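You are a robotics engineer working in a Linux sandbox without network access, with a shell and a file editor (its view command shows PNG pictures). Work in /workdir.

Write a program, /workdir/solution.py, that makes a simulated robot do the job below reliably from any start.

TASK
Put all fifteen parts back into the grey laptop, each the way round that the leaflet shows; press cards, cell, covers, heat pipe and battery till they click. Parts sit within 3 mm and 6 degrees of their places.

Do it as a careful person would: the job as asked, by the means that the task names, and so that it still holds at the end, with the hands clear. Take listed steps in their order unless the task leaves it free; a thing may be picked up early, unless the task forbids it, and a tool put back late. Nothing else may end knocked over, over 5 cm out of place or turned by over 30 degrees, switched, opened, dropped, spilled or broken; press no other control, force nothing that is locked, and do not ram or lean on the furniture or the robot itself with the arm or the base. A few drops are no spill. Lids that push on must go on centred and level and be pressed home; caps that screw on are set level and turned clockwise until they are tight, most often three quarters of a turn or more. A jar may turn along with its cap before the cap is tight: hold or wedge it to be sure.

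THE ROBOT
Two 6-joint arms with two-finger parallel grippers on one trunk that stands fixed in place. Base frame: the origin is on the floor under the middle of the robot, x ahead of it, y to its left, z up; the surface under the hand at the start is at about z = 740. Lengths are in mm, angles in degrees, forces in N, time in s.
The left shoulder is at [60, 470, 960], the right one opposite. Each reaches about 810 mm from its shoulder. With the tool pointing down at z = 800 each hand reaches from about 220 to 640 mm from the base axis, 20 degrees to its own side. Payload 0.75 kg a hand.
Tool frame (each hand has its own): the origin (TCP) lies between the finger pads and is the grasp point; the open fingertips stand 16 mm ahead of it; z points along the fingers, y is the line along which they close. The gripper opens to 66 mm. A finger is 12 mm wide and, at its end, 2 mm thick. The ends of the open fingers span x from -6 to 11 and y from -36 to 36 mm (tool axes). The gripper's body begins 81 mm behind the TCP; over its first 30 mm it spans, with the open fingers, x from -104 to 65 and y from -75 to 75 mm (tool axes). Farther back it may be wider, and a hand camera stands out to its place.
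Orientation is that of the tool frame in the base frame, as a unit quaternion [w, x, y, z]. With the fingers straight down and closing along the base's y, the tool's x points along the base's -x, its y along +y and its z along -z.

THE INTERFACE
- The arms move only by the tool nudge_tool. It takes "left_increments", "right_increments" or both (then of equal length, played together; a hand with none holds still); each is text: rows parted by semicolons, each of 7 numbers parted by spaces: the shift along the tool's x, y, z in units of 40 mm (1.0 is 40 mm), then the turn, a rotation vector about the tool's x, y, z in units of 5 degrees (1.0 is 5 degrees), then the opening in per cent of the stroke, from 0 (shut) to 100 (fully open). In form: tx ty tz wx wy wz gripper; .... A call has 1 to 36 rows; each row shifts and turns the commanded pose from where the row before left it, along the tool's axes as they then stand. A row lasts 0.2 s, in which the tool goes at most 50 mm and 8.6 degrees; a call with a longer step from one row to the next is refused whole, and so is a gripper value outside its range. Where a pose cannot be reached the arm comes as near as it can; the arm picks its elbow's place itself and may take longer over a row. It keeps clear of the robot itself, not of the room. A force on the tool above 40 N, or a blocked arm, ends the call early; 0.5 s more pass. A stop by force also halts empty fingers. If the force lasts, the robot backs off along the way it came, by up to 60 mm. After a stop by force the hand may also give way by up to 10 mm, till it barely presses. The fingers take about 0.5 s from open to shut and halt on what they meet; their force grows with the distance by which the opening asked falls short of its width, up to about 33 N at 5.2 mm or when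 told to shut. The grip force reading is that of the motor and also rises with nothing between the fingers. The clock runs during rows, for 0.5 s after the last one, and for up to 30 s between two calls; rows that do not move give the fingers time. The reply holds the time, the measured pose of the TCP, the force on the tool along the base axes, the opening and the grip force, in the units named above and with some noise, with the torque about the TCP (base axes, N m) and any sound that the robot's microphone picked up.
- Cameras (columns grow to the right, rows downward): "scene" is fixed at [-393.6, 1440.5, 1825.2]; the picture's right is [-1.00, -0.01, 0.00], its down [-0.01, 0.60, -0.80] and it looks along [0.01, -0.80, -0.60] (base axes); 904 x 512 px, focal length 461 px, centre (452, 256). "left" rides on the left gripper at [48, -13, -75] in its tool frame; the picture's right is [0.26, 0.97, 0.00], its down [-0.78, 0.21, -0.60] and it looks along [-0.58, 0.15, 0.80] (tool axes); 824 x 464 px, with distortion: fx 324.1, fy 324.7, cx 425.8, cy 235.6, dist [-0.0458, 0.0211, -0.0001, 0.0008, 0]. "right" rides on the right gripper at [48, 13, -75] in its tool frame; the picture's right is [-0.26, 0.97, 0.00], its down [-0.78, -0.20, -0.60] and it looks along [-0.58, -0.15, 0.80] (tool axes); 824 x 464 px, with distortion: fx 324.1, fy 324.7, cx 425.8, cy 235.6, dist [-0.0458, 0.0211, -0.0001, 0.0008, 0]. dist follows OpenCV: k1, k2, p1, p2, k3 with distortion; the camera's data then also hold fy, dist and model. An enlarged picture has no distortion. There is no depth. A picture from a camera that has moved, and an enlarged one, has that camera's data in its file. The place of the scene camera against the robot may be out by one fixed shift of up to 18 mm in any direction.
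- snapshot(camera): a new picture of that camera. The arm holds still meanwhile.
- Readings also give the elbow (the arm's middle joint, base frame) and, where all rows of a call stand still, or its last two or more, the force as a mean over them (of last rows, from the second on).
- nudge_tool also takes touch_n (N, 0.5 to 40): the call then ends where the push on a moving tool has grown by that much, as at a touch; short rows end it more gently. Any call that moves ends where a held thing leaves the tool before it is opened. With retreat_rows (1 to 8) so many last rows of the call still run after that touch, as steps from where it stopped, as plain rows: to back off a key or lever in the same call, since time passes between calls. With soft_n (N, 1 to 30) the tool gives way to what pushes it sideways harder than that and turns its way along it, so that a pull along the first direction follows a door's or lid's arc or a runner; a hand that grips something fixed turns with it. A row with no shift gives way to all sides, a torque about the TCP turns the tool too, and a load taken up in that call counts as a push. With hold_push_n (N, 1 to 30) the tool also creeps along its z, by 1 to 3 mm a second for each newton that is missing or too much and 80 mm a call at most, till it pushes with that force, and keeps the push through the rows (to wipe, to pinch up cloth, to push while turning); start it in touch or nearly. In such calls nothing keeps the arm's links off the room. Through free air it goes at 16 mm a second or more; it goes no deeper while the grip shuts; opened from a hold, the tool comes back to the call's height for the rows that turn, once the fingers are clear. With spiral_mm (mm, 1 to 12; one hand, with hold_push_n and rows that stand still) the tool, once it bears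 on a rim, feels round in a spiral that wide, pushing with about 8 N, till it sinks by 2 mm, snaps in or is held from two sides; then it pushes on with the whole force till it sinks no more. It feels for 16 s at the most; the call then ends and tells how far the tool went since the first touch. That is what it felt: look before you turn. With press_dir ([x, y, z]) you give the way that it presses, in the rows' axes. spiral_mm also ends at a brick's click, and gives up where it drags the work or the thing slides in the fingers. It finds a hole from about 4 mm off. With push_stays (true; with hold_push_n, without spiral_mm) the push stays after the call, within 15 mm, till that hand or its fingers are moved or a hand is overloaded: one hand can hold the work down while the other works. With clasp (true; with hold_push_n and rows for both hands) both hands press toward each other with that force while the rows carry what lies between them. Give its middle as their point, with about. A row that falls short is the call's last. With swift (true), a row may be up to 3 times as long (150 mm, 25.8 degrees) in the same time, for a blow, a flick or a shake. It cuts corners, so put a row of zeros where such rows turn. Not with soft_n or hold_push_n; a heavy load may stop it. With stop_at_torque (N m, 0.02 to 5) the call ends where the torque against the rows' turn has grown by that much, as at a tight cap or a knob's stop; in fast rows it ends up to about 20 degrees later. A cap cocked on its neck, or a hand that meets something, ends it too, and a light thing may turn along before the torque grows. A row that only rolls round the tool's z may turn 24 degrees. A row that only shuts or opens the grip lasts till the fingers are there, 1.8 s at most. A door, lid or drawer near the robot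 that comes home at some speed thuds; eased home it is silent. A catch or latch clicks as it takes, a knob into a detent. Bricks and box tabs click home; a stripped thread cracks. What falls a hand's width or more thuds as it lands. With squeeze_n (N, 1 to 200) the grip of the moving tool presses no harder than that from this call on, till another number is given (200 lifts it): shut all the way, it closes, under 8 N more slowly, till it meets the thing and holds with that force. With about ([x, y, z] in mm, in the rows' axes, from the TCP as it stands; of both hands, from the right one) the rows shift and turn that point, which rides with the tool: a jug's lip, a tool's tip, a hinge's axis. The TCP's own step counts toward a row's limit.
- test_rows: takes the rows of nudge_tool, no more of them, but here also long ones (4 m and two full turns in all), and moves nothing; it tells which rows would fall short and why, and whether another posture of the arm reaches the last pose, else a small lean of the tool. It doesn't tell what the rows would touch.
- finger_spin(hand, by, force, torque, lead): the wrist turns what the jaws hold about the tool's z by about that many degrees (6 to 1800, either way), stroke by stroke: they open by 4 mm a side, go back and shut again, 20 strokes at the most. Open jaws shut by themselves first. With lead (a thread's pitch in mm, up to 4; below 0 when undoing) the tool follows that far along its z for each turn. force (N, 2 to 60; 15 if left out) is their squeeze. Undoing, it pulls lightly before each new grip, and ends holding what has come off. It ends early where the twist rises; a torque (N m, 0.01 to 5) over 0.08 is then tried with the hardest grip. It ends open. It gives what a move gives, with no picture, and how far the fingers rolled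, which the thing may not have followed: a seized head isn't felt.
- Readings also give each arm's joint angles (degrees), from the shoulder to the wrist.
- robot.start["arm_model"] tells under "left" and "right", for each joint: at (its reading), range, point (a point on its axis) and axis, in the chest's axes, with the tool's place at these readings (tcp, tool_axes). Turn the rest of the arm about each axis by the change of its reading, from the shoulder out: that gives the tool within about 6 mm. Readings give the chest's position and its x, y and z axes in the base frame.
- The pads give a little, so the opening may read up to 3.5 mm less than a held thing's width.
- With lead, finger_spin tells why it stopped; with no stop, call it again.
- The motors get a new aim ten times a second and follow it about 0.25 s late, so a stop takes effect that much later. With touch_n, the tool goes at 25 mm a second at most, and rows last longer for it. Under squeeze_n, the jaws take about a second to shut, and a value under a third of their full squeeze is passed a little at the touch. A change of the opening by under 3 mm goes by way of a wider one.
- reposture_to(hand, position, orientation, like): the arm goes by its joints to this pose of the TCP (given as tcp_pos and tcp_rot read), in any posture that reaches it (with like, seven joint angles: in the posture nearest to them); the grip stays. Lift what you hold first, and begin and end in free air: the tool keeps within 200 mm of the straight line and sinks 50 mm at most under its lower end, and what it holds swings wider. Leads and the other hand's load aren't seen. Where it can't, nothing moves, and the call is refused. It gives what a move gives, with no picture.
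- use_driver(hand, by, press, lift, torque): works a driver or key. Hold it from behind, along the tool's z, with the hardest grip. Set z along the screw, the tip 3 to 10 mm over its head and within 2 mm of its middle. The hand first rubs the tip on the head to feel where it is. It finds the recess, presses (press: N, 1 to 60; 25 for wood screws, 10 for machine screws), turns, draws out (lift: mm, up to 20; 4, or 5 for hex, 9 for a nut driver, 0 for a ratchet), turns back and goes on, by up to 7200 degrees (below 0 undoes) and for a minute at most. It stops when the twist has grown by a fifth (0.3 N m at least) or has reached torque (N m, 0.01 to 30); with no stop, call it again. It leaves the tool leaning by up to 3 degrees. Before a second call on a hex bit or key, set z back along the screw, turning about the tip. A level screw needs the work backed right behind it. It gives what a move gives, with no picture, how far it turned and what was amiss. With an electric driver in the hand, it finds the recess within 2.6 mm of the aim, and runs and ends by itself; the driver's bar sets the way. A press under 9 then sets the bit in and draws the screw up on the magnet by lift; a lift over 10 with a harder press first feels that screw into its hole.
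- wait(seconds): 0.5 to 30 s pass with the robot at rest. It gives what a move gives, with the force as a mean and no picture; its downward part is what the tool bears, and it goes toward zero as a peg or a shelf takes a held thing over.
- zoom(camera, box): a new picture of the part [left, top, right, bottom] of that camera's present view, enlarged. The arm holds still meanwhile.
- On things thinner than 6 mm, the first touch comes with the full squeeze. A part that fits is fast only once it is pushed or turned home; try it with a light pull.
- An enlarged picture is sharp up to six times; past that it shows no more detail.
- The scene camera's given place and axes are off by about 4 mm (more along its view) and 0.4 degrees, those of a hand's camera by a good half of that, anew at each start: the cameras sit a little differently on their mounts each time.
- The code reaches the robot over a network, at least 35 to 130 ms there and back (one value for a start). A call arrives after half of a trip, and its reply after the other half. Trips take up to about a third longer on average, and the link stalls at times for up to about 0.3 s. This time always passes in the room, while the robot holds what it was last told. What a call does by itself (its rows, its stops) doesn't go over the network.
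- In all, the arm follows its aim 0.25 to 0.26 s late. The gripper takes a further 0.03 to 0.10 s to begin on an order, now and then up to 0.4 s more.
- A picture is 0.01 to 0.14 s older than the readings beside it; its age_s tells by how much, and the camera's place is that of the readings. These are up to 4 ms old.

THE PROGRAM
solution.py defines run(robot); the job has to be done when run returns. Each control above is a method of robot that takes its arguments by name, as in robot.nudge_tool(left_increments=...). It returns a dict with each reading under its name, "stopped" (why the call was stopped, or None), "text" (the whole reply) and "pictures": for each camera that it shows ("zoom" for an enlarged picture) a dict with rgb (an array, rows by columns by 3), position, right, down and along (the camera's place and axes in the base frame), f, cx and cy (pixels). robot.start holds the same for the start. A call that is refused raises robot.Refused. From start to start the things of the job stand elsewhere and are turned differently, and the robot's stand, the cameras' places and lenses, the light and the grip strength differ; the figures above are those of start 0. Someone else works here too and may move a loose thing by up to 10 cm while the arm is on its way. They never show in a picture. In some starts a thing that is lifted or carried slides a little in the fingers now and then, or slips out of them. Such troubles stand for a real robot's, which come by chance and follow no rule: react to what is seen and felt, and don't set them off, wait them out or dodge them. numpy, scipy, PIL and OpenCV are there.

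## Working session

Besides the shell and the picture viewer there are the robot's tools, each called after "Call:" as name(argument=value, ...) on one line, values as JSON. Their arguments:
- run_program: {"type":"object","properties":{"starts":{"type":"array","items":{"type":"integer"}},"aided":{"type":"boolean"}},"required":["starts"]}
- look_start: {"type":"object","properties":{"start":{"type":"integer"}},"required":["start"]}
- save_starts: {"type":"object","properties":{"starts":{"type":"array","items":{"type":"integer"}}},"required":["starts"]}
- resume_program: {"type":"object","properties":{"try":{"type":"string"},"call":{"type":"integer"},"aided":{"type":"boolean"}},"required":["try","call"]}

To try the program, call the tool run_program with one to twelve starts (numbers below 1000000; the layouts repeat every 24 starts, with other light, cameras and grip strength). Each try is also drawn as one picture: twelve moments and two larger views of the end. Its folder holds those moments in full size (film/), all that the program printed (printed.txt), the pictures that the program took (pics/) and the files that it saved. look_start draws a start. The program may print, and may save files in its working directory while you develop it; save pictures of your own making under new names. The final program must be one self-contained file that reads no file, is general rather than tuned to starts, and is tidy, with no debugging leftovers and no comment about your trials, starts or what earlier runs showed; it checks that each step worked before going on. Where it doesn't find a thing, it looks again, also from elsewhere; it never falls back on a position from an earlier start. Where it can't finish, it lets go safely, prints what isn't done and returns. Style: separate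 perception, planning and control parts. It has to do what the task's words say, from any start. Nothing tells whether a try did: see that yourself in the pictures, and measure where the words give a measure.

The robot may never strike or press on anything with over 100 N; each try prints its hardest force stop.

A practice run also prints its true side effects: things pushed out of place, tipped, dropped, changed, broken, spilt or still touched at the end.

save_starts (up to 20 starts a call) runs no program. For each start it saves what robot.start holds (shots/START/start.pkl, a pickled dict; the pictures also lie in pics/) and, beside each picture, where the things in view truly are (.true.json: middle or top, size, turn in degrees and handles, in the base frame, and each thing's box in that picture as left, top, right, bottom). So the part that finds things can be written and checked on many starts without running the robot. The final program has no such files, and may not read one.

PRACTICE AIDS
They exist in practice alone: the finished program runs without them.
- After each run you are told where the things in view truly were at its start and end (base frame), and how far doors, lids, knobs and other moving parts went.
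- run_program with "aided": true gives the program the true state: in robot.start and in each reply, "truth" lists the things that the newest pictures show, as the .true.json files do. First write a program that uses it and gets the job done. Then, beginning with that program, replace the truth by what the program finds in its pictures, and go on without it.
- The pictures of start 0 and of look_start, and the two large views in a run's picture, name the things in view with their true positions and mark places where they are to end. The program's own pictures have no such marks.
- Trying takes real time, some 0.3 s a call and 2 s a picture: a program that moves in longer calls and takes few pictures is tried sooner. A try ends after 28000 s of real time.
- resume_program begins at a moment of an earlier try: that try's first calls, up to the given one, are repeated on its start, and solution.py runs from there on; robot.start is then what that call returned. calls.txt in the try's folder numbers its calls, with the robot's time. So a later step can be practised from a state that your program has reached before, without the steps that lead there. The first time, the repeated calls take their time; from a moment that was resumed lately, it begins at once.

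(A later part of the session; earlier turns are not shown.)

```bash
cd /workdir && cat src/20_kin.py src/50_plan.py
```

```text
# ---------------------------------------------------------------- kinematics

UPPER_ARM, UPPER_ARM_BEND, FOREARM, HAND = 305.94, 11.31, 300.0, 199.8
SHOULDER = {'left': np.array([60.0, 470.0, 960.0]), 'right': np.array([60.0, -470.0, 960.0])}
SENSE = {'left': -1.0, 'right': 1.0}
LOWEST_JOINTS = np.array([-120.0, -80.0, 24.0, -140.0, 14.0, -174.0])
HIGHEST_JOINTS = np.array([120.0, 67.0, 170.0, 140.0, 120.0, 174.0])


def about_y(angle):
    c, s = math.cos(math.radians(angle)), math.sin(math.radians(angle))
    return np.array([[c, 0, s], [0, 1, 0], [-s, 0, c]])


def about_z(angle):
    c, s = math.cos(math.radians(angle)), math.sin(math.radians(angle))
    return np.array([[c, -s, 0], [s, c, 0], [0, 0, 1]])


def forward(side, q):
    """The tool's pose at the joint angles q."""
    sense = SENSE[side]
    waist = about_z(sense * q[0])
    upper, fore = waist @ about_y(q[1] + UPPER_ARM_BEND), waist @ about_y(q[1] + q[2])
    tool = fore @ about_z(sense * q[3]) @ about_y(q[4]) @ about_z(sense * q[5])
    return pose(SHOULDER[side] + UPPER_ARM * upper[:, 2] + FOREARM * fore[:, 2] + HAND * tool[:, 2], tool)


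def inverse(side, tool):
    """The joint angles (elbow up, wrist bent down) for a pose of the tool, or None beyond reach."""
    sense = SENSE[side]
    x, y, z = tool[:3, 3] - HAND * tool[:3, 2] - SHOULDER[side]
    cosine = (x * x + y * y + z * z - UPPER_ARM ** 2 - FOREARM ** 2) / (2 * UPPER_ARM * FOREARM)
    if abs(cosine) > 1:
        return None
    bend = math.acos(cosine)
    waist = math.degrees(math.atan2(y, x))
    upper = math.atan2(math.hypot(x, y), z) - math.atan2(FOREARM * math.sin(bend), UPPER_ARM + FOREARM * cosine)
    wrist = (about_z(waist) @ about_y(math.degrees(upper + bend))).T @ tool[:3, :3]
    return np.array([sense * waist, math.degrees(upper) - UPPER_ARM_BEND, math.degrees(bend) + UPPER_ARM_BEND,
                     sense * math.degrees(math.atan2(wrist[1, 2], wrist[0, 2])),
                     math.degrees(math.acos(min(wrist[2, 2], 1.0))),
                     sense * math.degrees(math.atan2(wrist[2, 1], -wrist[2, 0]))])


def facing(heading, pitch):
    """A downward tool with its camera toward heading, leaning so that the camera rises with pitch."""
    return pose(rotation=about_z(heading) @ np.diag([1.0, -1.0, -1.0]) @ about_y(pitch))

# ---------------------------------------------------------------- planning: postures and paths

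PLATFORM_FRONT, PLATFORM_TOP, BASE_RADIUS = 175.0, 833.0, 100.0
# Points on the gripper's body, the block opposite its camera, the camera and the wrist, in the tool's frame.
GRIPPER = np.array([[x, y, z] for xs, ys, zs in (
    ((-35, -2, 30), np.linspace(-75, 75, 11), (-81, -111)), ((-104, -85, -60), (-24, -8, 8, 24), (-81, -125)),
    ((50, 70), np.linspace(-38, 38, 6), (-72, -125)), ((-45, 45), (-45, 45), (-200,)))
    for x in xs for y in ys for z in zs], float)
FINGER_SKIN = np.array([[x, y, 15.2 - back] for back in (0, 2, 5, 10, 20, 35) for y in (0, 1.5 + 0.38 * back)
                        for x in np.linspace(-0.9 - 0.32 * back, 9.1 + 0.21 * back, 5)])
FINGERTIP = FINGER_BLADE[[2, 0]]    # the two corners of a tip, the second on the camera's side
CARRYING_ROOM = 16.0
FOLD = np.array([0, -0.5, 1, 0, -0.5, 0])    # the change of the joints that draws the hand in


def posture(side, tool):
    """The joint angles for a pose of the tool, or None where the arm cannot take it."""
    q = inverse(side, tool)
    return None if q is None or (q < LOWEST_JOINTS).any() or (q > HIGHEST_JOINTS).any() else q


def pose_error(tool, goal, point):
    """The shift of a point of the tool and the turn, in the base's axes, that take the tool to the goal."""
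    return np.r_[apply(goal, point) - apply(tool, point), rotvec(goal @ inv(tool))]


def jacobian(side, q, point):
    return np.array([pose_error(forward(side, q), forward(side, q + 0.01 * axis), point) for axis in np.eye(6)]).T / 0.01


def nearest_posture(side, tool, near, point):
    """The posture for a pose of the tool; at the arm's limits the tool leans so that the point still gets there."""
    q = posture(side, tool)
    if q is not None and abs(q[5] - near[5]) < 120:
        return q
    return least_squares(lambda q: pose_error(forward(side, q), tool, point) * [1, 1, 1, 0.2, 0.2, 0.6],
                         np.clip(near, LOWEST_JOINTS, HIGHEST_JOINTS), bounds=(LOWEST_JOINTS, HIGHEST_JOINTS)).x


def bearing(side, point):
    """The direction from an arm's shoulder to a point."""
    return math.degrees(math.atan2(point[1] - SHOULDER[side][1], point[0] - SHOULDER[side][0]))


def viewpoint(side, mount, target, distance, heading):
    """A posture that shows target in the part of the picture above the fingers, from as steeply as it can."""
    upright = facing(heading, 16.0) @ shift(*-apply(mount, distance * np.array([0, -0.33, 0.94])))
    outward = bearing(side, target)
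    for lean in (0, -10, 10, -20, 20, -30, -40):
        tool = shift(*target) @ turn(z=outward) @ turn(y=lean) @ turn(z=-outward) @ upright
        q, body = posture(side, tool), apply(tool, GRIPPER)
        if q is not None and np.linalg.norm(body[:, :2] - SHOULDER[side][:2], axis=1).min() > BASE_RADIUS + 10:
            return q
    return None


def spaced(side, start, end, step):
    """Joint angles from start (left out) to end, so close that the tool goes step mm at most between them."""
    for count in itertools.count(1):
        path = np.linspace(start, end, count + 1)
        tools = [forward(side, q) for q in path]
        moves = (inv(a) @ b for a, b in zip(tools, tools[1:]))
        if all(norm(move[:3, 3]) <= step and norm(rotvec(move)) <= step * 0.18 for move in moves):
            return list(path[1:])


def raised(side, q, height):
    """The posture with the hand so much higher, by the shoulder alone."""
    reach = norm(forward(side, q)[:2, 3] - SHOULDER[side][:2])
    return q - np.eye(6)[1] * np.degrees(height / reach)


class Relief:
    """The heights of everything that the hands could meet, on a millimetre grid."""
    CORNER, CELLS = np.array([0, -850]), np.array([1100, 1700])

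    def __init__(self, scene, without=None):
        self.heights = np.full(self.CELLS[::-1], TABLE - 10, np.float32)
        fixtures = scene.laptop_prisms() + LAPTOP_RIM + NEIGHBOURS + [post for bay in BAYS for post in bay.guides]
        shapes = [apply(scene.level, prism.corners()) for prism in fixtures]
        shapes += [apply(part.pose, prism.corners()) for part in scene.loose if part is not without
                   for prism in part.model.prisms]
        shapes += [apply(scene.leaflet, block(-LEAFLET_HALF - 6, LEAFLET_HALF + 6, share * LEAFLET_LEAN - 6, 200,
                                              0, (share + 0.03) * LEAFLET_RISE, WHITE).corners())
                   for share in np.arange(0, 1, 0.03)]
        for corners in sorted(shapes, key=lambda corners: corners[:, 2].max()):
            paint(self.heights, corners[:, :2] - self.CORNER, float(corners[:, 2].max()))
        self.near = cv2.dilate(self.heights, np.ones((3, 3)))
        self.around = np.maximum(cv2.dilate(self.heights, np.ones((17, 17))), PEDESTAL)
        self.around[:, :int(PLATFORM_FRONT + 4 - self.CORNER[0])] = PLATFORM_TOP
        for x, y, z in SHOULDER.values():
            paint(self.around, disc(x, y, BASE_RADIUS, 0, 0, GREY).outline - self.CORNER, z + 100)

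    def under(self, heights, points):
        columns, rows = np.clip(np.round(points[:, :2]).astype(int) - self.CORNER, 0, self.CELLS - 1).T
        return heights[rows, columns]

    def room(self, heights, points):
        return float((points[:, 2] - self.under(heights, points)).min())

    def crowding(self, tool, opening):
        """What it costs to bring the hand to a pose; infinite where it would hit something."""
        fingers = self.room(self.near, apply(tool, np.vstack(finger_pieces(opening, [FINGER_SKIN]))))
        body = self.room(self.around, apply(tool, GRIPPER))
        if fingers < -2.5 or body < 3:
            return math.inf
        return max(0, 0.8 - fingers) + 6 * max(0, -1 - fingers) + max(0, 9 - body) / 3


def route(side, start, end, relief, load, step):
    """A low path between two postures that keeps the hand and its load (points in the tool's frame) clear."""
    points, plain = np.vstack([GRIPPER, load]), np.array([start] + spaced(side, start, end, step))
    arch = np.sin(np.linspace(0, np.pi, len(plain))).clip(0) ** 0.6
    options = []
    for fold in (0, 12, 25, 45, -15):
        path = np.clip(plain + fold * arch[:, None] * FOLD, LOWEST_JOINTS, HIGHEST_JOINTS)
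        lifts = np.zeros(len(path))
        for k, q in enumerate(path):
            while lifts[k] < 400 and relief.room(
                    relief.around, apply(forward(side, raised(side, q, lifts[k])), points)) < CARRYING_ROOM:
                lifts[k] += 4 + lifts[k] / 10
        lifts = np.max([np.r_[lifts[1:], 0], lifts, np.r_[0, lifts[:-1]]], axis=0)
        lifts = np.minimum(np.maximum.accumulate(lifts), np.maximum.accumulate(lifts[::-1])[::-1])
        options.append((lifts.max() + abs(fold), [raised(side, q, lift) for q, lift in zip(path, lifts)]))
        if lifts.max() < 25:
            break
    return min(options, key=lambda option: option[0])[1] + [end]
```

```bash
cd /workdir && cat src/55_grasp.py
```

```text
# ---------------------------------------------------------------- planning: grasps

PITCHES = (-33, -27, -21, -14, -7, 0, 7, 14, 21, 27, 32, 35, 37.5)
JAW_MARGIN = 4.5
TIPPINGS = (0, 5, 10, 15, 20, 25, 30)
STOPOVER_COST = 5.0
# Places in the laptop where a part may be set down, to be taken by the other hand or another grasp.
STOPOVERS = [(s * x, y) for s in (-1, 1) for x, y in (
    (79, -69), (71, -69), (22, -74), (137, -72), (121, 65), (125, 20), (56, 80), (50, 29))] + [(0, -70), (0, 29)]


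@dataclass(eq=False)
class Grasp:
    part_tool: np.ndarray
    hold: Hold
    cost: float


@dataclass
class Pick:
    cost: float
    side: str = None
    grasp: Grasp = None
    spin: float = 0.0    # the turn about the part's z that the grasp is taken with


@dataclass
class Put:
    cost: float
    lying: np.ndarray = None      # the part's pose in the laptop's frame
    standing: np.ndarray = None   # and its pose as it is let go, which may be tipped on an edge
    final: bool = False


def touching(heading, pitch):
    """The tool with the lowest part of its fingertips on the origin."""
    lean = facing(heading, pitch)
    corners = apply(lean, FINGERTIP)
    share = np.clip(0.5 - pitch / 70, 0, 1)
    x, y, _ = (1 - share) * corners[0] + share * corners[1]
    return shift(-x, -y, -corners[:, 2].min()) @ lean


@functools.cache
def grasps_of(model):
    return [Grasp(shift(*hold.middle, hold.height) @ turn(z=hold.heading) @ shift(x=offset) @ touching(flip, pitch), hold,
                  hold.cost + ((pitch - 16) / 22) ** 2 + 3 * abs(offset) / model.radius)
            for hold in model.holds for flip in (0, 180) for pitch in PITCHES
            for offset in np.unique(np.linspace(-hold.span, hold.span, 5))]


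def skews_for(model, hold):
    """The angles by which the jaws may stand askew; they turn the part straight as they shut."""
    if model.period == 0 or model is HEAT_PIPE or hold.width > 55:
        return (0,)
    return (0, -12, 12, -24, 24) if hold.width < 45 else (0, -12, 12)


def jaws_for(hold, skew=0.0):
    """The opening with which to come down round a part."""
    return min(hold.width / math.cos(math.radians(skew)) + 2 * JAW_MARGIN + abs(skew) / 3, STROKE)


def strain(side, tool):
    """What a pose of the tool costs the arm, counting the poses just above it; infinite if it cannot take them."""
    q = posture(side, tool)
    if q is None or posture(side, shift(z=25) @ tool) is None:
        return math.inf
    return float(np.maximum(0, 1 - np.minimum(q - LOWEST_JOINTS, HIGHEST_JOINTS - q) / 12).sum())


def tipped(model, lying, angle):
    """A part's pose in the laptop when it stands on its near edge, tipped toward the robot."""
    way = math.copysign(1, lying[1, 1])
    edge = shift(y=-way * model.prisms[0].outline[:, 1].max())
    return lying @ edge @ turn(x=way * angle) @ inv(edge)


def footprint(model):
    return np.array(list(itertools.product(*[np.linspace(-size / 2, size / 2, size // 2) for size in model.size[:2]], [0])))


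class Errand:
    """The planner for bringing one part to its bay, directly or by way of a stopover."""

    def __init__(self, scene, part, bay):
        self.laptop, self.part, self.model, self.bay = scene.level, part, part.model, bay
        self.relief = Relief(scene, without=part)
        foot = apply(part.pose, footprint(self.model))
        sunk = np.median(self.relief.under(self.relief.heights, foot) - foot[:, 2])
        self.start = shift(z=max(sunk, 0)) @ part.pose

    def reach_cost(self, side, tool, opening):
        cost = strain(side, tool)
        return cost if cost == math.inf else cost + self.relief.crowding(tool, opening)

    def final_put(self, side, part_tool, width):
        seats = [self.bay.seat @ turn(z=spin) for spin in np.arange(0, 360, self.model.period or 90)]
        best = Put(math.inf)
        for angle, seat in itertools.product(TIPPINGS, seats):
            if angle / 2 < best.cost:
                standing = tipped(self.model, seat, angle)
                cost = angle / 2 + self.reach_cost(side, self.laptop @ standing @ part_tool, width + 3)
                best = min(best, Put(cost, seat, standing, True), key=lambda put: put.cost)
        return best

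    def resting(self, x, y, yaw):
        """The pose in which the part would lie steadily at a place in the laptop, or None."""
        half, foot = np.array(self.model.size[:2]) / 2, footprint(self.model)
        place = self.laptop @ shift(x, y) @ turn(z=yaw)
        heights = self.relief.under(self.relief.heights, apply(place, foot))
        border = self.relief.under(self.relief.near, apply(place, foot * np.r_[1 + 2 / half, 1]))
        bearing_points = foot[heights > heights.max() - 0.5, :2].astype(np.float32)
        if border.max() > heights.max() + 0.5 or cv2.pointPolygonTest(cv2.convexHull(bearing_points), (0, 0), True) < 7:
            return None
        return shift(x, y, heights.max() - LAPTOP_LEVEL) @ turn(z=yaw)

    def stopovers(self):
        """Where the part could be set down, with the cost of going on from there; cheapest first."""
        finishes = [(grasp.cost + self.final_put(side, grasp.part_tool, grasp.hold.width).cost, side, grasp)
                    for side in SHOULDER for grasp in grasps_of(self.model)]
        finishes = sorted((finish for finish in finishes if finish[0] < math.inf), key=lambda finish: finish[0])[:8]
        puts = []
        for (x, y), yaw in itertools.product(STOPOVERS if finishes else [], range(0, 360, 15)):
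            if (lying := self.resting(x, y, yaw)) is not None:
                onward = min(cost + self.reach_cost(side, self.laptop @ lying @ grasp.part_tool, jaws_for(grasp.hold))
                             for cost, side, grasp in finishes)
                puts.append(Put(STOPOVER_COST + onward, lying, lying))
        return sorted(puts, key=lambda put: put.cost)

    def best_put(self, side, part_tool, width, limit=math.inf):
        """Where a hand should bring the part that it holds so."""
        best = self.final_put(side, part_tool, width)
        for stopover in self.stopovers if min(best.cost, limit) > STOPOVER_COST else []:
            if stopover.cost >= min(best.cost, limit):
                break
            cost = stopover.cost + self.reach_cost(side, self.laptop @ stopover.lying @ part_tool, width + 3)
            best = min(best, Put(cost, stopover.lying, stopover.lying), key=lambda put: put.cost)
        return best

    def best_pick(self, tried):
        """The hand and grasp with which to take the part: askew if need be, and unlike the picks already tried."""
        spins = np.arange(0, 360, 30) if self.model.period == 0 else (0,)
        picks = []
        for side, grasp, spin in itertools.product(SHOULDER, grasps_of(self.model), spins):
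            for skew in skews_for(self.model, grasp.hold):
                repeats = sum(pick.side == side and pick.grasp is grasp for pick in tried)
                cost = grasp.cost + abs(skew) * max(self.model.radius, 40) / 200 + repeats + self.reach_cost(
                    side, self.start @ turn(z=spin + skew) @ grasp.part_tool, jaws_for(grasp.hold, skew))
                picks.append(Pick(cost, side, grasp, spin + skew))
        best = Pick(math.inf)
        for pick in sorted(picks, key=lambda pick: pick.cost):
            if pick.cost >= best.cost:
                break
            pick.cost += self.best_put(pick.side, pick.grasp.part_tool, pick.grasp.hold.width, best.cost - pick.cost).cost
            best = min(best, pick, key=lambda pick: pick.cost)
        return best

    def widest_jaws(self, pick):
        """The opening with which to come down round the part: wider than needed where there is room."""
        tool, hold = self.start @ turn(z=pick.spin) @ pick.grasp.part_tool, pick.grasp.hold
        needed = jaws_for(hold, wrap(pick.spin) * (self.model.period > 0))
        openings = np.minimum(needed + np.array([0, 2, 4, 6]), STROKE)
        costs = np.maximum.accumulate([self.relief.crowding(tool, opening) for opening in openings])
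        return float(openings[costs <= costs[0] + 0.1][-1])

    def best_press(self, point, arm):
        """The hand and its pose for pressing on a point with shut fingertips, if possible the arm that is there."""
        options = []
        for side, heading, pitch in itertools.product(SHOULDER, range(0, 360, 20), PITCHES):
            tool = shift(*point) @ touching(heading, pitch)
            cost = ((pitch - 12) / 15) ** 2 + self.reach_cost(side, shift(z=1) @ tool, 0)
            options.append((cost + (norm(rotvec(inv(arm.tool) @ tool)) / 60 if side == arm.side else 4), side, tool))
        cost, side, tool = min(options, key=lambda option: option[0])
        if cost == math.inf:
            raise Trouble(f'the {self.model.name} cannot be pressed')
        return side, tool
```

```bash
cd /workdir && cat src/70_job.py
```

```text
# ---------------------------------------------------------------- the job

TIP = FINGERTIP.mean(0)
ATTEMPTS, LANDINGS = 7, 5
HOVER, SINK = 4.5, 1.5     # how far above its guides a part is lined up, and how far below its seat it is sent
PRESSES = (6, 12, 17)      # N
SPOTS = [(u, v) for u in (-480, -290, -100, 100, 290, 480) for v in (-140, 130)]    # of a close search, from the laptop


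def weighing(height, tilt, yaw):
    """Weights for Arm.creep: what an error in height (per mm) and in tilt and yaw (per degree) counts for."""
    return np.diag([1, 1, height, tilt, tilt, yaw])


def corners_of(model):
    return np.vstack([prism.corners() for prism in model.prisms])


def deviation(model, wanted, found):
    """How far a part is from a pose: sideways and upward (mm), and turned and tilted (degrees)."""
    error = inv(wanted) @ found
    return norm(error[:2, 3]), error[2, 3], abs(wrap(yaw_of(error), model.period)) if model.period else 0.0, tilt_of(error)


def beneath(bay):
    """The bays whose parts this one's covers."""
    return [lower for lower in BAYS[:BAYS.index(bay)] if overlap(Part(lower.model, lower.seat), Part(bay.model, bay.seat))]


class Job:
    def __init__(self, robot):
        self.link = Link(robot)
        self.arms = {side: Arm(self.link, side) for side in ('right', 'left')}
        self.scene, self.busy = None, self.arms['left']

    # ---- getting about

    def travel(self, arm, end, load=()):
        """Take an arm to a posture, clear of what is known; load: points on what it holds, in the tool's frame."""
        if self.scene is None:
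            return arm.go(end)
        fingers = np.vstack(finger_pieces(arm.opening, [FINGERTIP]))
        arm.follow(route(arm.side, arm.joints, end, Relief(self.scene), np.vstack([fingers, *load]), 30.0 if load else 42.0))

    def travel_to(self, arm, tool, load=()):
        near = inverse(arm.side, tool)
        self.travel(arm, nearest_posture(arm.side, tool, arm.joints if near is None else near, TIP), load)

    def back_off(self, arm):
        """Lift the hand off whatever it is at."""
        for _ in range(3):
            try:
                if apply(arm.tool, TIP)[2] < PEDESTAL + 35:
                    arm.reach(shift(z=30) @ arm.tool, TIP, 8, free=not arm.halted)
                return arm.regain()
            except Trouble as trouble:
                print(f'backing off: {trouble}')

    def park(self, arm):
        outward = -SENSE[arm.side]
        self.travel(arm, viewpoint(arm.side, arm.mount, [400, outward * 520, LAPTOP_LEVEL], 330, -outward * 75))

    def use(self, side):
        """The arm of that side, once the other one is out of its way."""
        if self.busy is not self.arms[side]:
            self.park(self.busy)
        self.busy = self.arms[side]
        return self.busy

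    # ---- looking round

    def overlook(self, side, target, distance, heading, load=()):
        """A wide picture of a place, or None if that arm cannot get there."""
        for swerve in (0, 25, -25, 60, -60):
            q = viewpoint(side, self.arms[side].mount, target, distance, heading + swerve)
            if q is not None and (self.scene is None or Relief(self.scene).crowding(forward(side, q), STROKE) == 0):
                self.travel(self.use(side), q, load)
                return self.busy.look(WIDE_FRAME)
        return None

    def survey(self):
        """Find the laptop, calibrate both arms on it, and find the leaflet and the parts."""
        for y in (40, -90, 170):
            view = self.overlook('right', [500, y, LAPTOP_LEVEL], 450, 165)
            first = find_laptop(view, shift(520, y, LAPTOP_LEVEL) @ turn(z=-90))
            if first.support > 0.6:
                break
        else:
            raise Trouble('the laptop is not in sight')
        scene, marks, sweeps = Scene(first.pose), [view], []
        for side in self.arms:
            outward = -SENSE[side]
            for u, v, distance, swing in ((0, -110, 380, 180), (50, -30, 260, 90), (50, -30, 260, -90), (0, -30, 300, -40)):
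                target = apply(scene.level, [-outward * u, v, 0])
                marks.append(self.overlook(side, target, distance, bearing(side, target) + outward * swing))
            for u in (250, 420):
                sweeps.append(self.overlook(side, apply(scene.level, [-outward * u, 0, 0]), 450, -outward * 80))
        marks, sweeps, self.scene = [view for view in marks if view], [view for view in sweeps if view], scene
        self.calibrate(marks, sweeps)
        scene.leaflet = find_leaflet(marks + sweeps, scene.laptop)
        scene.discover(marks, [HEAT_PIPE])
        scene.discover(sweeps, scene.wanted())
        self.seek(scene.wanted(), self.busy.tool[:3, 3])

    def calibrate(self, marks, others):
        for arm in self.arms.values():
            calibrate_mount(arm, [view for view in marks + others if view.arm is arm])
        sightings = []
        for view in marks:
            view.locate()
            seen = find_laptop(view, self.scene.level, extent=(70, 70), swing=9)
            if seen.support > 0.6:
                sightings.append((view, inv(view.camera) @ seen.pose))
        self.scene.laptop, _ = calibrate_joints(list(self.arms.values()), sightings, self.scene.level)
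        for view in marks + others:
            view.locate()

    def seek(self, models, near):
        """Look from closer at one place after another, the nearest first, till no part of these kinds is missing."""
        scene = self.scene
        spots = [np.r_[near[:2], BOARD]] + [apply(scene.level, [u, v, -5]) for u, v in SPOTS]
        for spot in sorted(spots, key=lambda spot: norm(spot[:2] - near[:2])):
            for side in sorted(self.arms, key=lambda side: norm(spot - SHOULDER[side]) - 150 * (self.arms[side] is self.busy)):
                if not set(models) & set(scene.wanted()):
                    return
                if view := self.overlook(side, spot, 320, SENSE[side] * 85):
                    scene.discover([view], scene.wanted())
                    break

    def refind_laptop(self, arm, model, held):
        """Look for the laptop from above with a part in the hand; tells whether it was found."""
        scene, load = self.scene, [apply(held, corners_of(model))]
        for u in (0, -90, 90):
            target = apply(scene.level, [u, -20, 0])
            if view := self.overlook(arm.side, target, 380, bearing(arm.side, target) - SENSE[arm.side] * 90, load):
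                covers = scene.covers() + [(model, view.tool @ held)]
                seen = find_laptop(view, scene.level, scene.laptop_prisms(), (130, 130), 30, covers)
                if seen.support > TRUSTED:
                    scene.laptop = seen.pose
                    return True
        return False

    def measure(self, arm, model, guess, doubt):
        """The pose of a part that lies below the hand."""
        return trusted(model, sight(arm.look(), model, guess, doubt))

    def check_hold(self, arm, model, held):
        """Measure the part in the hand and the laptop below it in one picture; returns how the part is held."""
        view = arm.look()
        found = trusted(model, sight_held(view, model, held))
        self.scene.track_laptop(view, [(model, found)])
        return inv(view.tool) @ found

    def inspect(self, arm, model, lying):
        """Where a part that should lie so in the laptop truly lies, in the laptop's frame."""
        view = arm.look()
        found = trusted(model, sight(view, model, self.scene.laptop @ lying, 2.5))
        self.scene.track_laptop(view, [(model, found)])
        return inv(self.scene.laptop) @ found

    # ---- handling a part

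    def approach(self, errand, pick):
        """Bring the open hand over the part and see how it lies; None if that calls for a new plan."""
        arm, part = self.use(pick.side), errand.part
        arm.opening = errand.widest_jaws(pick)
        self.travel_to(arm, shift(z=40) @ errand.start @ turn(z=pick.spin) @ pick.grasp.part_tool)
        lying = identify(arm.look(), part.model, part.pose)
        if lying is None:
            raise Trouble(f'the {part.model.name} is no longer where it was')
        aside, _, turned, _ = deviation(part.model, part.pose, lying)
        part.pose = self.scene.settled(lying)
        return lying if aside < 14 and turned < 10 else None

    def grip(self, arm, model, lying, pick):
        """Come down round the part, take it and lift it; returns its pose in the tool's frame."""
        hold, part_tool = pick.grasp.hold, turn(z=pick.spin) @ pick.grasp.part_tool
        above = shift(z=model.size[2] - hold.height + 5)
        arm.reach(above @ lying @ part_tool, TIP)
        lying = self.measure(arm, model, lying, 2.5)
        arm.creep(above @ lying @ part_tool, TIP, weighing(0.25, 0.4, 0.3), 1.5)
        arm.reach(shift(z=0.7) @ lying @ part_tool, TIP, 5)
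        lying = self.measure(arm, model, lying, 1.5)
        arm.creep(lying @ part_tool, TIP, weighing(2, 0.4, 0.3), 2.0, 3)
        miss = inv(arm.tool) @ lying @ part_tool
        held = shift(miss[0, 3], 0, miss[2, 3]) @ turn(y=rotvec(miss)[1]) @ inv(pick.grasp.part_tool)
        arm.set_opening(0, 4)
        if not hold.width - 4 < arm.gap < hold.width + 4:
            raise Trouble(f'the fingers missed the {model.name}')
        arm.reach(shift(z=22) @ arm.tool, TIP, 8)
        view = arm.look()
        seen = sight_held(view, model, held)
        return inv(view.tool) @ seen.pose if backing(model, seen) > TRUSTED else held

    def land(self, arm, model, held, standing, entry):
        """Set the held part down at a pose in the laptop's frame; it is to be centred from entry mm above that."""
        scene, lever = self.scene, math.radians(min(model.radius, 80))

        def hovering():
            tool = scene.laptop @ shift(z=entry) @ standing @ inv(held)
            return raised(arm.side, nearest_posture(arm.side, tool, arm.joints, held[:3, 3]), HOVER)

        arm.go(hovering(), 12)
        held = self.check_hold(arm, model, held)
        for attempt in range(LANDINGS):
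            if attempt:
                arm.rise(entry + HOVER + SINK)
            weights = weighing(1, 0.35 * lever, lever)
            down = weights @ jacobian(arm.side, arm.joints, held[:3, 3])[:, 1]
            weights = (np.eye(6) - 0.8 * np.outer(down, down) / (down @ down)) @ weights
            arm.creep(forward(arm.side, hovering()), held[:3, 3], weights, 0.6, 8)
            arm.rise(-(inv(scene.laptop @ standing) @ arm.tool @ held)[2, 3] - SINK, free=False)
            if self.link.latched:
                return
            held = self.check_hold(arm, model, held)
            error = inv(scene.laptop @ standing) @ arm.tool @ held
            if np.abs(error[:2, 3]).max() + lever * deviation(model, np.eye(4), error)[2] < 1.6 + 0.3 * attempt:
                return

    def let_go(self, arm, width):
        arm.set_opening(width + 5)
        arm.reach(shift(z=25) @ arm.tool, TIP, 8)

    def carry(self, errand, arm, held, width):
        """Bring the held part over its bay or a stopover; returns which, and how the part is held by then."""
        model = errand.model
        for _ in range(3):
            put = errand.best_put(arm.side, inv(held), width)
            if put.lying is None:
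                raise Trouble(f'the {model.name} cannot be set down as it is held')
            self.travel_to(arm, shift(z=28) @ self.scene.laptop @ put.standing @ inv(held), [apply(held, corners_of(model))])
            before, held = held, self.check_hold(arm, model, held)
            if norm(pose_error(before, held, np.zeros(3))) < 4:
                break
        return put, held

    def deliver(self, errand, arm, held, width):
        """Set the held part down in its bay or at a stopover and let go of it; returns which."""
        model, bay = errand.model, errand.bay
        for left in (2, 1, 0):
            try:
                put, held = self.carry(errand, arm, held, width)
                self.link.latched = False
                entry = max(post.high for post in bay.guides) - bay.seat[2, 3] - 0.8 if put.final else 2
                self.land(arm, model, held, put.standing, entry)
                self.let_go(arm, width)
                return put
            except Trouble as trouble:
                if not arm.holds(width):
                    raise
                print(f'{model.name}: {trouble}')
                self.back_off(arm)
                if left and self.refind_laptop(arm, model, held):
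                    errand = Errand(self.scene, errand.part, bay)
        self.travel_to(arm, shift(z=25) @ errand.start @ inv(held), [apply(held, corners_of(model))])
        arm.reach(errand.start @ inv(held), TIP, 5, free=False)
        self.let_go(arm, width)
        raise Trouble(f'the {model.name} had to be put back')

    def press(self, errand, lying):
        """Press on the middle of a part with shut fingertips, harder and harder till it clicks."""
        scene = self.scene
        top = max(prism.high for prism in errand.model.prisms
                  if cv2.pointPolygonTest(prism.outline.astype(np.float32), (0, 0), True) > -4)
        side, tool = errand.best_press(apply(scene.level @ lying, [0, 0, top]), self.busy)
        arm, tool = self.use(side), scene.laptop @ inv(scene.level) @ tool
        arm.opening = 0
        self.travel_to(arm, shift(z=25) @ tool)
        over = raised(side, nearest_posture(side, tool, arm.joints, TIP), 6)
        arm.go(over, 10)
        arm.creep(forward(side, over), TIP, weighing(0.5, 0.1, 0.1), 1.5)
        try:
            arm.rise(tool[2, 3] - arm.tool[2, 3] - 2, free=False)
            for force in PRESSES:
                if not self.link.latched:
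                    arm.lean(force, TIP)
            arm.lean(0, TIP, 0)
        except Trouble as trouble:
            print(f'pressing the {errand.model.name}: {trouble}')
        self.back_off(arm)
        arm.set_opening(STROKE)

    # ---- one bay after another

    def fetch(self, part, bay, tried):
        """Move a part one stage toward its bay, and seat it if it gets there."""
        scene, model, errand = self.scene, part.model, Errand(self.scene, part, bay)
        pick = errand.best_pick(tried)
        if pick.side is None:
            raise Trouble(f'the {model.name} is out of reach')
        lying = self.approach(errand, pick)
        if lying is None:
            return
        tried.append(pick)
        held = self.grip(self.busy, model, lying, pick)
        scene.loose.remove(part)
        put = self.deliver(errand, self.busy, held, pick.grasp.hold.width)
        lying = self.inspect(self.busy, model, put.lying)
        for _ in range(2):
            aside, _, turned, _ = deviation(model, bay.seat, lying)
            if bay.clicks and not self.link.latched and aside < 3 and turned < 6:
                self.press(errand, lying)
                lying = self.inspect(self.busy, model, put.lying)
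        aside, high, turned, tilt = deviation(model, bay.seat, lying)
        if (self.link.latched if bay.clicks else high < 2.2 and tilt < 3) and aside < 2.4 and turned < 4.5:
            scene.seated[bay] = shift(*lying[:2, 3], bay.seat[2, 3]) @ turn(z=yaw_of(lying))
        else:
            part.pose = scene.level @ lying
            scene.loose.append(part)

    def refit(self, bay):
        """Try to fill a bay."""
        scene, tried, near = self.scene, [], self.scene.laptop[:3, 3]
        for _ in range(ATTEMPTS):
            if bay in scene.seated:
                return
            self.seek([bay.model], near)
            parts = [part for part in scene.loose if part.model is bay.model]
            if not parts:
                return print(f'no {bay.model.name} is in sight')
            part = max(parts, key=lambda part: 1e3 * scene.in_laptop(part.pose[:3, 3])
                       + np.sign(bay.seat[0, 3]) * apply(inv(scene.laptop), part.pose[:3, 3])[0])
            try:
                self.fetch(part, bay, tried)
            except Trouble as trouble:
                print(f'{bay.model.name}: {trouble}')
                near = part.pose[:3, 3] if part in scene.loose else apply(self.busy.tool, TIP)
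                scene.loose = [other for other in scene.loose if other is not part]
                self.free_hand(self.busy)

    def free_hand(self, arm):
        if arm.opening == 0:
            arm.set_opening(arm.gap + 8)
        self.back_off(arm)
        arm.opening = STROKE

    def refit_all(self):
        """Fill the bays in their order, none before those beneath it; what is left gets a second turn."""
        for bay in BAYS * 2:
            if all(lower in self.scene.seated for lower in beneath(bay)):
                self.refit(bay)


def run(robot):
    job = Job(robot)
    try:
        job.survey()
        job.refit_all()
    except Trouble as trouble:
        print(f'giving up: {trouble}')
    try:
        job.free_hand(job.busy)
        job.park(job.busy)
    except Trouble as trouble:
        print(f'withdrawing: {trouble}')
    left = [bay.model.name for bay in BAYS if job.scene is None or bay not in job.scene.seated]
    print('not fitted: ' + ', '.join(left) if left else 'all fifteen parts are fitted')
```

```bash
cd /workdir && cat src/30_vision.py src/35_calib.py
```

```text
# ---------------------------------------------------------------- perception: pictures and edges

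FAINT = 7.0         # the step in brightness from which an edge counts
BLEACHED = 238.0    # the brightness from which a picture shows little more than white
# Where a fit starts from, as shares of its reach.
SCATTERED = np.vstack([np.zeros(6), 2 * qmc.Halton(6, seed=0).random(47) - 1]) * [1, 1, 0.5, 0.4, 0.4, 0.6]


def camera_pose(picture):
    axes = np.array([picture['right'], picture['down'], picture['along']]).T
    return pose(picture['position'], Rotation.from_matrix(axes).as_matrix())


def lens_matrix(picture):
    f = picture['f']
    return np.array([[f, 0, picture['cx'] - 0.5], [0, picture.get('fy', f), picture['cy'] - 0.5], [0, 0, 1]])


def project(lens, camera_thing, points):
    rays = apply(camera_thing, points) @ lens.T
    return rays[..., :2] / np.maximum(rays[..., 2:], 2.0)


def sample(image, pixels, mode=cv2.INTER_LINEAR, beyond=0):
    return cv2.remap(image, np.ascontiguousarray(pixels, np.float32), None, mode, borderValue=beyond)


def paint(image, pixels, value):
    cv2.fillConvexPoly(image, cv2.convexHull((np.clip(pixels, -8000, 8000) * 16).astype(np.int32)), value, shift=4)


class View:
    """An undistorted picture from a hand's camera, with the state of the arm that took it."""

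    def __init__(self, picture, arm, joints, gap):
        self.image, self.lens = np.asarray(picture['rgb'], np.float32), lens_matrix(picture)
        self.arm, self.joints, self.gap = arm, joints, gap
        self.locate()

    def locate(self):
        """Work out the camera's pose and what the fingers hide from the arm's present calibration."""
        self.tool = forward(self.arm.side, self.joints + self.arm.offsets)
        self.camera = self.tool @ self.arm.mount
        hidden = np.zeros(self.image.shape[:2], np.uint8)
        for piece in finger_pieces(self.gap):
            paint(hidden, project(self.lens, inv(self.arm.mount), piece), 1)
        self.hidden = cv2.dilate(hidden, np.ones((7, 7)))

    def pixels(self, world_thing, points):
        return project(self.lens, inv(self.camera) @ world_thing, points)

    def labels(self, prisms, world_thing, covers=()):
        """Per pixel, the number of the prism seen there: -1 for none, -2 where something is in the way."""
        labels = np.full(self.hidden.shape, -1, np.int16)
        for k in np.argsort([prism.high for prism in prisms], kind='stable'):
            paint(labels, self.pixels(world_thing, prisms[k].corners()), int(k))
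        for model, world_cover in covers:
            for prism in model.prisms:
                paint(labels, self.pixels(world_cover, prism.corners()), -2)
        labels[self.hidden > 0] = -2
        return labels


@dataclass
class Edges:
    """Points on the edges that a thing should show in a picture."""
    points: np.ndarray
    pixels: np.ndarray
    normals: np.ndarray
    contrasts: np.ndarray   # expected colour step from outside to inside; zero where it is unknown
    insides: np.ndarray     # the colour that the picture shows inside
    lines: np.ndarray       # whether it is a thin line rather than a step
    lengths: np.ndarray


def expected_edges(view, prisms, world_thing, covers=()):
    labels = view.labels(prisms, world_thing, covers)
    eye = (inv(world_thing) @ view.camera)[:3, 3]
    spacing = 3 * abs(eye[2]) / view.lens[0, 0]
    colours = np.array([prism.colour for prism in prisms], float)
    rows = []
    for k, prism in enumerate(prisms):
        if prism.border is None:
            continue
        sides = np.roll(prism.outline, -1, 0) - prism.outline
        lengths = np.linalg.norm(sides, axis=1)
        counts = np.maximum(1, lengths // spacing).astype(int)
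        side = np.repeat(np.arange(len(sides)), counts)
        share = (np.arange(len(side)) - (np.cumsum(counts) - counts)[side] + 0.5) / counts[side]
        start, along = prism.outline[side], sides[side] / lengths[side, None]
        flank = ((eye[:2] - start) * along[:, ::-1] * [1, -1]).sum(1) > 0
        height = np.where(flank & (colours[k].mean() < 135), prism.low, prism.high)
        rows.append(np.c_[start + share[:, None] * sides[side], height, along, np.zeros(len(side)),
                          np.full(len(side), k), (lengths / counts)[side], flank & (height > prism.low + 0.5)])
    rows = np.vstack(rows)
    points, owner, rim = rows[:, :3], rows[:, 6].astype(int), rows[:, 8] > 0
    pixels = view.pixels(world_thing, points)
    along = view.pixels(world_thing, points + 0.1 * rows[:, 3:6]) - pixels
    normals = along[:, ::-1] * [-1, 1] / np.linalg.norm(along, axis=1, keepdims=True).clip(1e-9)
    across = pixels[:, None] + np.array([-1.5, 2, 5])[:, None] * normals[:, None]
    inner, outer, far = sample(labels, across, cv2.INTER_NEAREST, -2).T
    lines = np.array([prism.border == 'line' for prism in prisms])[owner]
    beside = np.where((rim & (outer == owner))[:, None], 0.6 * colours[owner], colours[outer.clip(0)])
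    contrasts = np.where(lines[:, None], 100, np.where((outer >= 0)[:, None], colours[owner] - beside, 0))
    bleached = (sample(view.image, across[:, :2]).mean(2).min(1) > BLEACHED) & (np.abs(contrasts).max(1) < 60)
    shown = (inner == owner) & (outer != -2) & (far != -2) & ((outer == -1) | (np.abs(contrasts).max(1) > 12) & ~bleached)
    for k in np.unique(owner[shown & (outer == -1)]):
        seen = view.image[::3, ::3][labels[::3, ::3] == k]
        if len(seen) and likeness(seen := np.median(seen, axis=0), colours[k]) > 0.005:
            colours[k] = seen
    return Edges(*(values[shown] for values in (points, pixels, normals, contrasts, colours[owner], lines, rows[:, 7])))


def likeness(colours, others):
    """From 1 for equal colours down to 0; a change of hue counts for more than light and shade."""
    ratios = np.log((colours + 25) / (others + 25))
    shade = ratios.mean(-1, keepdims=True)
    return 1 / (1 + (shade[..., 0] / 0.5) ** 2 + ((ratios - shade) ** 2).sum(-1) / 0.14 ** 2) ** 2


def measure_edges(image, edges, reach):
    """The likeliest places of each edge within reach: how many pixels farther out, and how likely (0 to 1)."""
    steps = np.arange(-math.ceil(reach) - 3, math.ceil(reach) + 3.1, 0.5)
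    line = edges.pixels[:, None] + steps[None, :, None] * edges.normals[:, None]
    aside = (edges.normals[:, ::-1] * [1, -1])[:, None]
    profile = sum(sample(image, line + s * aside) for s in (-1.5, -0.5, 0.5, 1.5)) / 4
    deep, inner, centre, outer, beyond = (profile[:, 5 + k:len(steps) - 5 + k] for k in (-5, -2, 0, 2, 5))
    slopes = np.where(edges.lines[:, None, None], centre - np.maximum(deep, beyond), inner - outer)
    sizes = np.linalg.norm(edges.contrasts, axis=1, keepdims=True)
    strength = np.where(sizes > 0, np.einsum('nsc,nc->ns', slopes, edges.contrasts / sizes.clip(1e-6)),
                        np.linalg.norm(slopes, axis=2))
    before, middle, after = strength[:, :-2], strength[:, 1:-1], strength[:, 2:]
    peaks = (middle * ((middle >= before) & (middle > after))).clip(0)
    peaks *= np.where(sizes > 0, 1, likeness(deep[:, 1:-1], edges.insides[:, None]))
    row, best = np.arange(len(peaks))[:, None], np.argsort(-peaks)[:, :4]
    a, b, c, peaks = before[row, best], middle[row, best], after[row, best], peaks[row, best]
    offsets = steps[best + 6] + 0.25 * np.clip((a - c) / np.minimum(a - 2 * b + c, -1e-6), -1, 1)
    return offsets, np.clip(peaks / FAINT - 0.5, 0, 1) * np.sqrt(peaks / peaks[:, :1].clip(1e-6))


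def align(image, lens, camera_thing, edges, reach, camera_guess, spread, starts=1):
    """The pose that best puts the edges on those in the image, held to the guess by its spread (mm, degrees).

    Also returns the share of the edges that the image bears out.
    """
    rays = apply(camera_thing, edges.points)
    slant = (edges.normals * (lens[:2, 2] - edges.pixels)).sum(1)
    pull = np.c_[edges.normals * lens[0, 0], slant] / rays[:, 2:] @ camera_thing[:3, :3]
    jacobian = np.c_[pull, np.radians(np.cross(edges.points, pull))]
    scale = lens[0, 0] / rays[:, 2]
    offsets, weights = measure_edges(image, edges, max(3.0, reach * np.median(scale)))
    back = inv(camera_thing) @ camera_guess
    home = np.r_[back[:3, 3], rotvec(back)]
    steps = SCATTERED[:starts] * np.minimum(2.5 * spread, 0.85 * reach / np.sqrt(((jacobian / scale[:, None]) ** 2).max(0)))
    for width in np.r_[np.geomspace(max(reach / 4, 0.4), 0.4, 5), 0.4]:
        tolerance = np.maximum(width * scale, 1.0)
        misses = offsets - (steps @ jacobian.T)[..., None]
        shares = weights / (1 + np.square(np.square(misses / tolerance[:, None])))
        choice = shares.argmax(2)[..., None]
        share, target = (np.take_along_axis(values, choice, 2)[..., 0] for values in (shares, offsets[None]))
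        weighted = jacobian.T * (share * edges.lengths / 8 / (tolerance / 2.5) ** 2)[:, None]
        steps = np.linalg.solve(weighted @ jacobian + np.diag(spread ** -2),
                                weighted @ target[..., None] + (home / spread ** 2)[:, None])[..., 0]
    supports = share @ edges.lengths / edges.lengths.sum()
    best = np.argmax(supports - 0.004 * (((steps - home) / spread) ** 2).sum(1))
    return camera_thing @ shift(*steps[best, :3]) @ turn(*steps[best, 3:]), supports[best]


@dataclass
class Sighting:
    pose: np.ndarray
    support: float = 0.0    # the share of the expected edges that the picture shows
    length: float = 0.0     # the length of the expected edges


def fit(view, prisms, guess, spread, reach, covers=()):
    """Refine a thing's pose by its edges, which lie within reach (mm) of where the guess puts them."""
    camera_thing = camera_guess = inv(view.camera) @ guess
    for within, starts in ((reach, len(SCATTERED)), (max(reach / 2, 1.5), 12), (1.5, 1)):
        edges = expected_edges(view, prisms, view.camera @ camera_thing, covers)
        if len(edges.points) < 12:
            return Sighting(guess)
        camera_thing, support = align(view.image, view.lens, camera_thing, edges, within, camera_guess,
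                                      np.array(spread, float), starts)
    return Sighting(view.camera @ camera_thing, support, edges.lengths.sum())


def colour_error(view, prisms, world_thing):
    """How far the colours seen on a thing are from its model's, whatever the exposure (0 is a match)."""
    labels = view.labels(prisms, world_thing)
    gains, squares, weights = np.geomspace(0.7, 1.6, 25)[:, None], [], []
    for colour in {prism.colour for prism in prisms if np.ptp(prism.outline, axis=0).max() > 3}:
        seen = view.image[np.isin(labels, [k for k, prism in enumerate(prisms) if prism.colour == colour])]
        if len(seen) > 5:
            expected = np.minimum(gains * np.add(colour, 25), 250 + 25)
            squares.append((np.log((np.median(seen, axis=0) + 25) / expected) ** 2).mean(1))
            weights.append(len(seen) ** 0.5)
    return float(np.average(squares, axis=0, weights=weights).min() ** 0.5) if weights else 1.0


# ---------------------------------------------------------------- perception: search

def edge_directions(image, blur, floor):
    """Per pixel, the edge's direction at twice its angle, as a complex number no longer than 1."""
    logs = np.log(image + 25)
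    slopes = cv2.Sobel(logs, cv2.CV_32F, 1, 0, scale=1 / 8) + 1j * cv2.Sobel(logs, cv2.CV_32F, 0, 1, scale=1 / 8)
    doubled = (slopes ** 2).sum(2)
    sums = cv2.GaussianBlur(np.dstack([doubled.real, doubled.imag, (np.abs(slopes) ** 2).sum(2)]), (0, 0), blur)
    return (sums[..., 0] + 1j * sums[..., 1]) / (sums[..., 2] + floor ** 2)


@functools.cache
def outline_of(model):
    """Points on a model's edges as seen from above, with their doubled directions, both as complex numbers."""
    cell = max(0.4, model.radius / 150)
    half = int(model.radius * 1.1 / cell) + 5
    image = np.full((2 * half + 1, 2 * half + 1, 3), 0 if model.prisms[0].colour[0] > 100 else 255, np.float32)
    for prism in sorted(model.prisms, key=lambda prism: prism.high):
        if np.ptp(prism.outline, axis=0).max() > 3:
            paint(image, prism.outline / cell + half, prism.colour)
    directions = edge_directions(image, 0.7, 0.03)
    rows, columns = np.nonzero(np.abs(directions) > 0.7)
    return ((columns - half) + 1j * (rows - half)) * cell, directions[rows, columns] / len(rows)


def candidates(view, model, plane, extent, swing, count):
    """Likely poses of a model that lies on a plane, within extent of its origin and swing of its turn."""
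    cell = float(np.clip(max(model.radius / 30, max(extent) / 250), 0.9, 3.0))
    halves = [int((size + model.radius) / cell) + 3 for size in extent]
    fine = 2 if cell < 2 else 3
    xs, ys = [(np.arange(2 * half * fine) - (fine - 1) / 2) * cell / fine - half * cell for half in halves]
    top = max(prism.high for prism in model.prisms) - 1
    pixels = view.pixels(plane, np.dstack([*np.meshgrid(xs, ys), np.full((len(ys), len(xs)), top)]))
    shown = cv2.erode(sample(1 - view.hidden, pixels, cv2.INTER_NEAREST), np.ones((2 * fine + 1, 2 * fine + 1)))
    field = (edge_directions(sample(view.image, pixels), 0.8 * fine, 0.035 / fine) * shown)[::fine, ::fine]
    shape = [scipy.fft.next_fast_len(n) for n in field.shape]
    spectrum = scipy.fft.fft2(field.astype(np.complex64), shape)
    points, directions = outline_of(model)
    step, margin = np.degrees(2.2 * cell / model.radius), int(model.radius / cell)
    swing = min(swing, model.period / 2)
    peaks = []
    for angle in np.linspace(-swing, swing, 1 + 2 * math.ceil(swing / step)):
        spin = np.exp(1j * np.radians(angle))
        template, turned = np.zeros(shape, np.complex64), points * spin / cell
        np.add.at(template, (np.round(turned.imag).astype(int), np.round(turned.real).astype(int)), directions * spin ** 2)
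        scores = scipy.fft.ifft2(spectrum * scipy.fft.fft2(template).conj()).real
        scores = scores[margin:field.shape[0] - margin, margin:field.shape[1] - margin]
        for _ in range(3):
            row, column = np.unravel_index(scores.argmax(), scores.shape)
            peaks.append((scores[row, column], xs[(column + margin) * fine], ys[(row + margin) * fine], angle))
            scores[max(row - 8, 0):row + 9, max(column - 8, 0):column + 9] = -1
    chosen = []
    for score, x, y, angle in sorted(peaks, reverse=True):
        if len(chosen) < count and score > 0.1 and not any(
                math.hypot(x - a, y - b) < 6 * cell and abs(wrap(angle - c, model.period or 1)) < 20 for a, b, c in chosen):
            chosen.append((x, y, angle))
    return [plane @ shift(x, y) @ turn(z=angle) for x, y, angle in chosen]

# ---------------------------------------------------------------- perception: calibration

def finger_edges(lens, mount, gap, size):
    """The outline of both fingers near their tips, which stands dark against whatever lies behind."""
    points, normals = [], []
    for blade in finger_pieces(gap, [FINGER_BLADE]):
        pixels = project(lens, inv(mount), blade)
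        hull = cv2.convexHull(pixels.astype(np.float32), returnPoints=False)[:, 0]
        for a, b in zip(hull, np.roll(hull, -1)):
            along = pixels[b] - pixels[a]
            line = np.linspace(blade[a], blade[b], int(norm(blade[b] - blade[a]) * 2) + 2)[1:-1]
            points += [point for point in line if point[2] > -15]
            normals += [np.array([along[1], -along[0]]) / norm(along)] * (len(points) - len(normals))
    points, normals = np.array(points), np.array(normals)
    pixels = project(lens, inv(mount), points)
    inside = ((pixels > 8) & (pixels < np.array(size) - 8)).all(1)
    count = inside.sum()
    return Edges(points[inside], pixels[inside], normals[inside], -np.ones((count, 3)), np.zeros((count, 3)),
                 np.zeros(count, bool), np.ones(count))


def calibrate_mount(arm, views):
    """Find where the camera truly sits, from the fingers in pictures that share one framing."""
    image, lens, gap = np.mean([view.image for view in views], axis=0), views[0].lens, views[0].gap
    size, logs = image.shape[1::-1], np.log(image.mean(2) + 10)
    edges = finger_edges(lens, arm.mount, gap, size)

    def contrast(mount):
        pixels = project(lens, inv(mount), edges.points)
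        sides = sample(logs, pixels[:, None] + np.array([-3, 3])[:, None] * edges.normals[:, None], beyond=np.nan)
        return np.nansum(np.minimum(sides[:, 1] - sides[:, 0], 0.5))

    trials = itertools.product(np.arange(-9, 9.1, 0.75), np.arange(-9, 9.1, 0.75), (-6, -3, 0, 3, 6))
    guess = mount = max((arm.mount @ shift(*by) for by in trials), key=contrast)
    for reach in (3, 1.5, 1):
        camera_tool, _ = align(image, lens, inv(mount), finger_edges(lens, mount, gap, size), reach, inv(guess),
                               np.array([5, 5, 5, 0.1, 0.1, 0.1]))
        mount = inv(camera_tool)
    arm.mount = mount


def calibrate_joints(arms, sightings, world_laptop):
    """Fit the arms' joint offsets and the laptop's pose to (view, camera_laptop) pairs.

    Returns the pose and, for each pair, by how many mm it disagrees.
    """
    marks = np.array([[x, y, 0] for x in (-120, 120) for y in (-80, 80)])
    spread = np.r_[np.tile([1.0, 1.0, 1.0, 3.0, 3.0, 3.0], len(arms)), 50, 50, 3, 10]

    def unpack(values):
        return dict(zip(arms, values[:-4].reshape(-1, 6))), world_laptop @ shift(*values[-4:-1]) @ turn(z=values[-1])

    def misses(values):
        offsets, laptop = unpack(values)
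        return np.array([apply(forward(view.arm.side, view.joints + offsets[view.arm]) @ view.arm.mount @ seen, marks)
                         - apply(laptop, marks) for view, seen in sightings])

    best = least_squares(lambda values: np.r_[misses(values).ravel() / 1.2, values / spread],
                         np.zeros(len(spread)), loss='soft_l1').x
    offsets, laptop = unpack(best)
    for arm in arms:
        arm.offsets = offsets[arm]
    return laptop, np.linalg.norm(misses(best), axis=2).mean(1)
```

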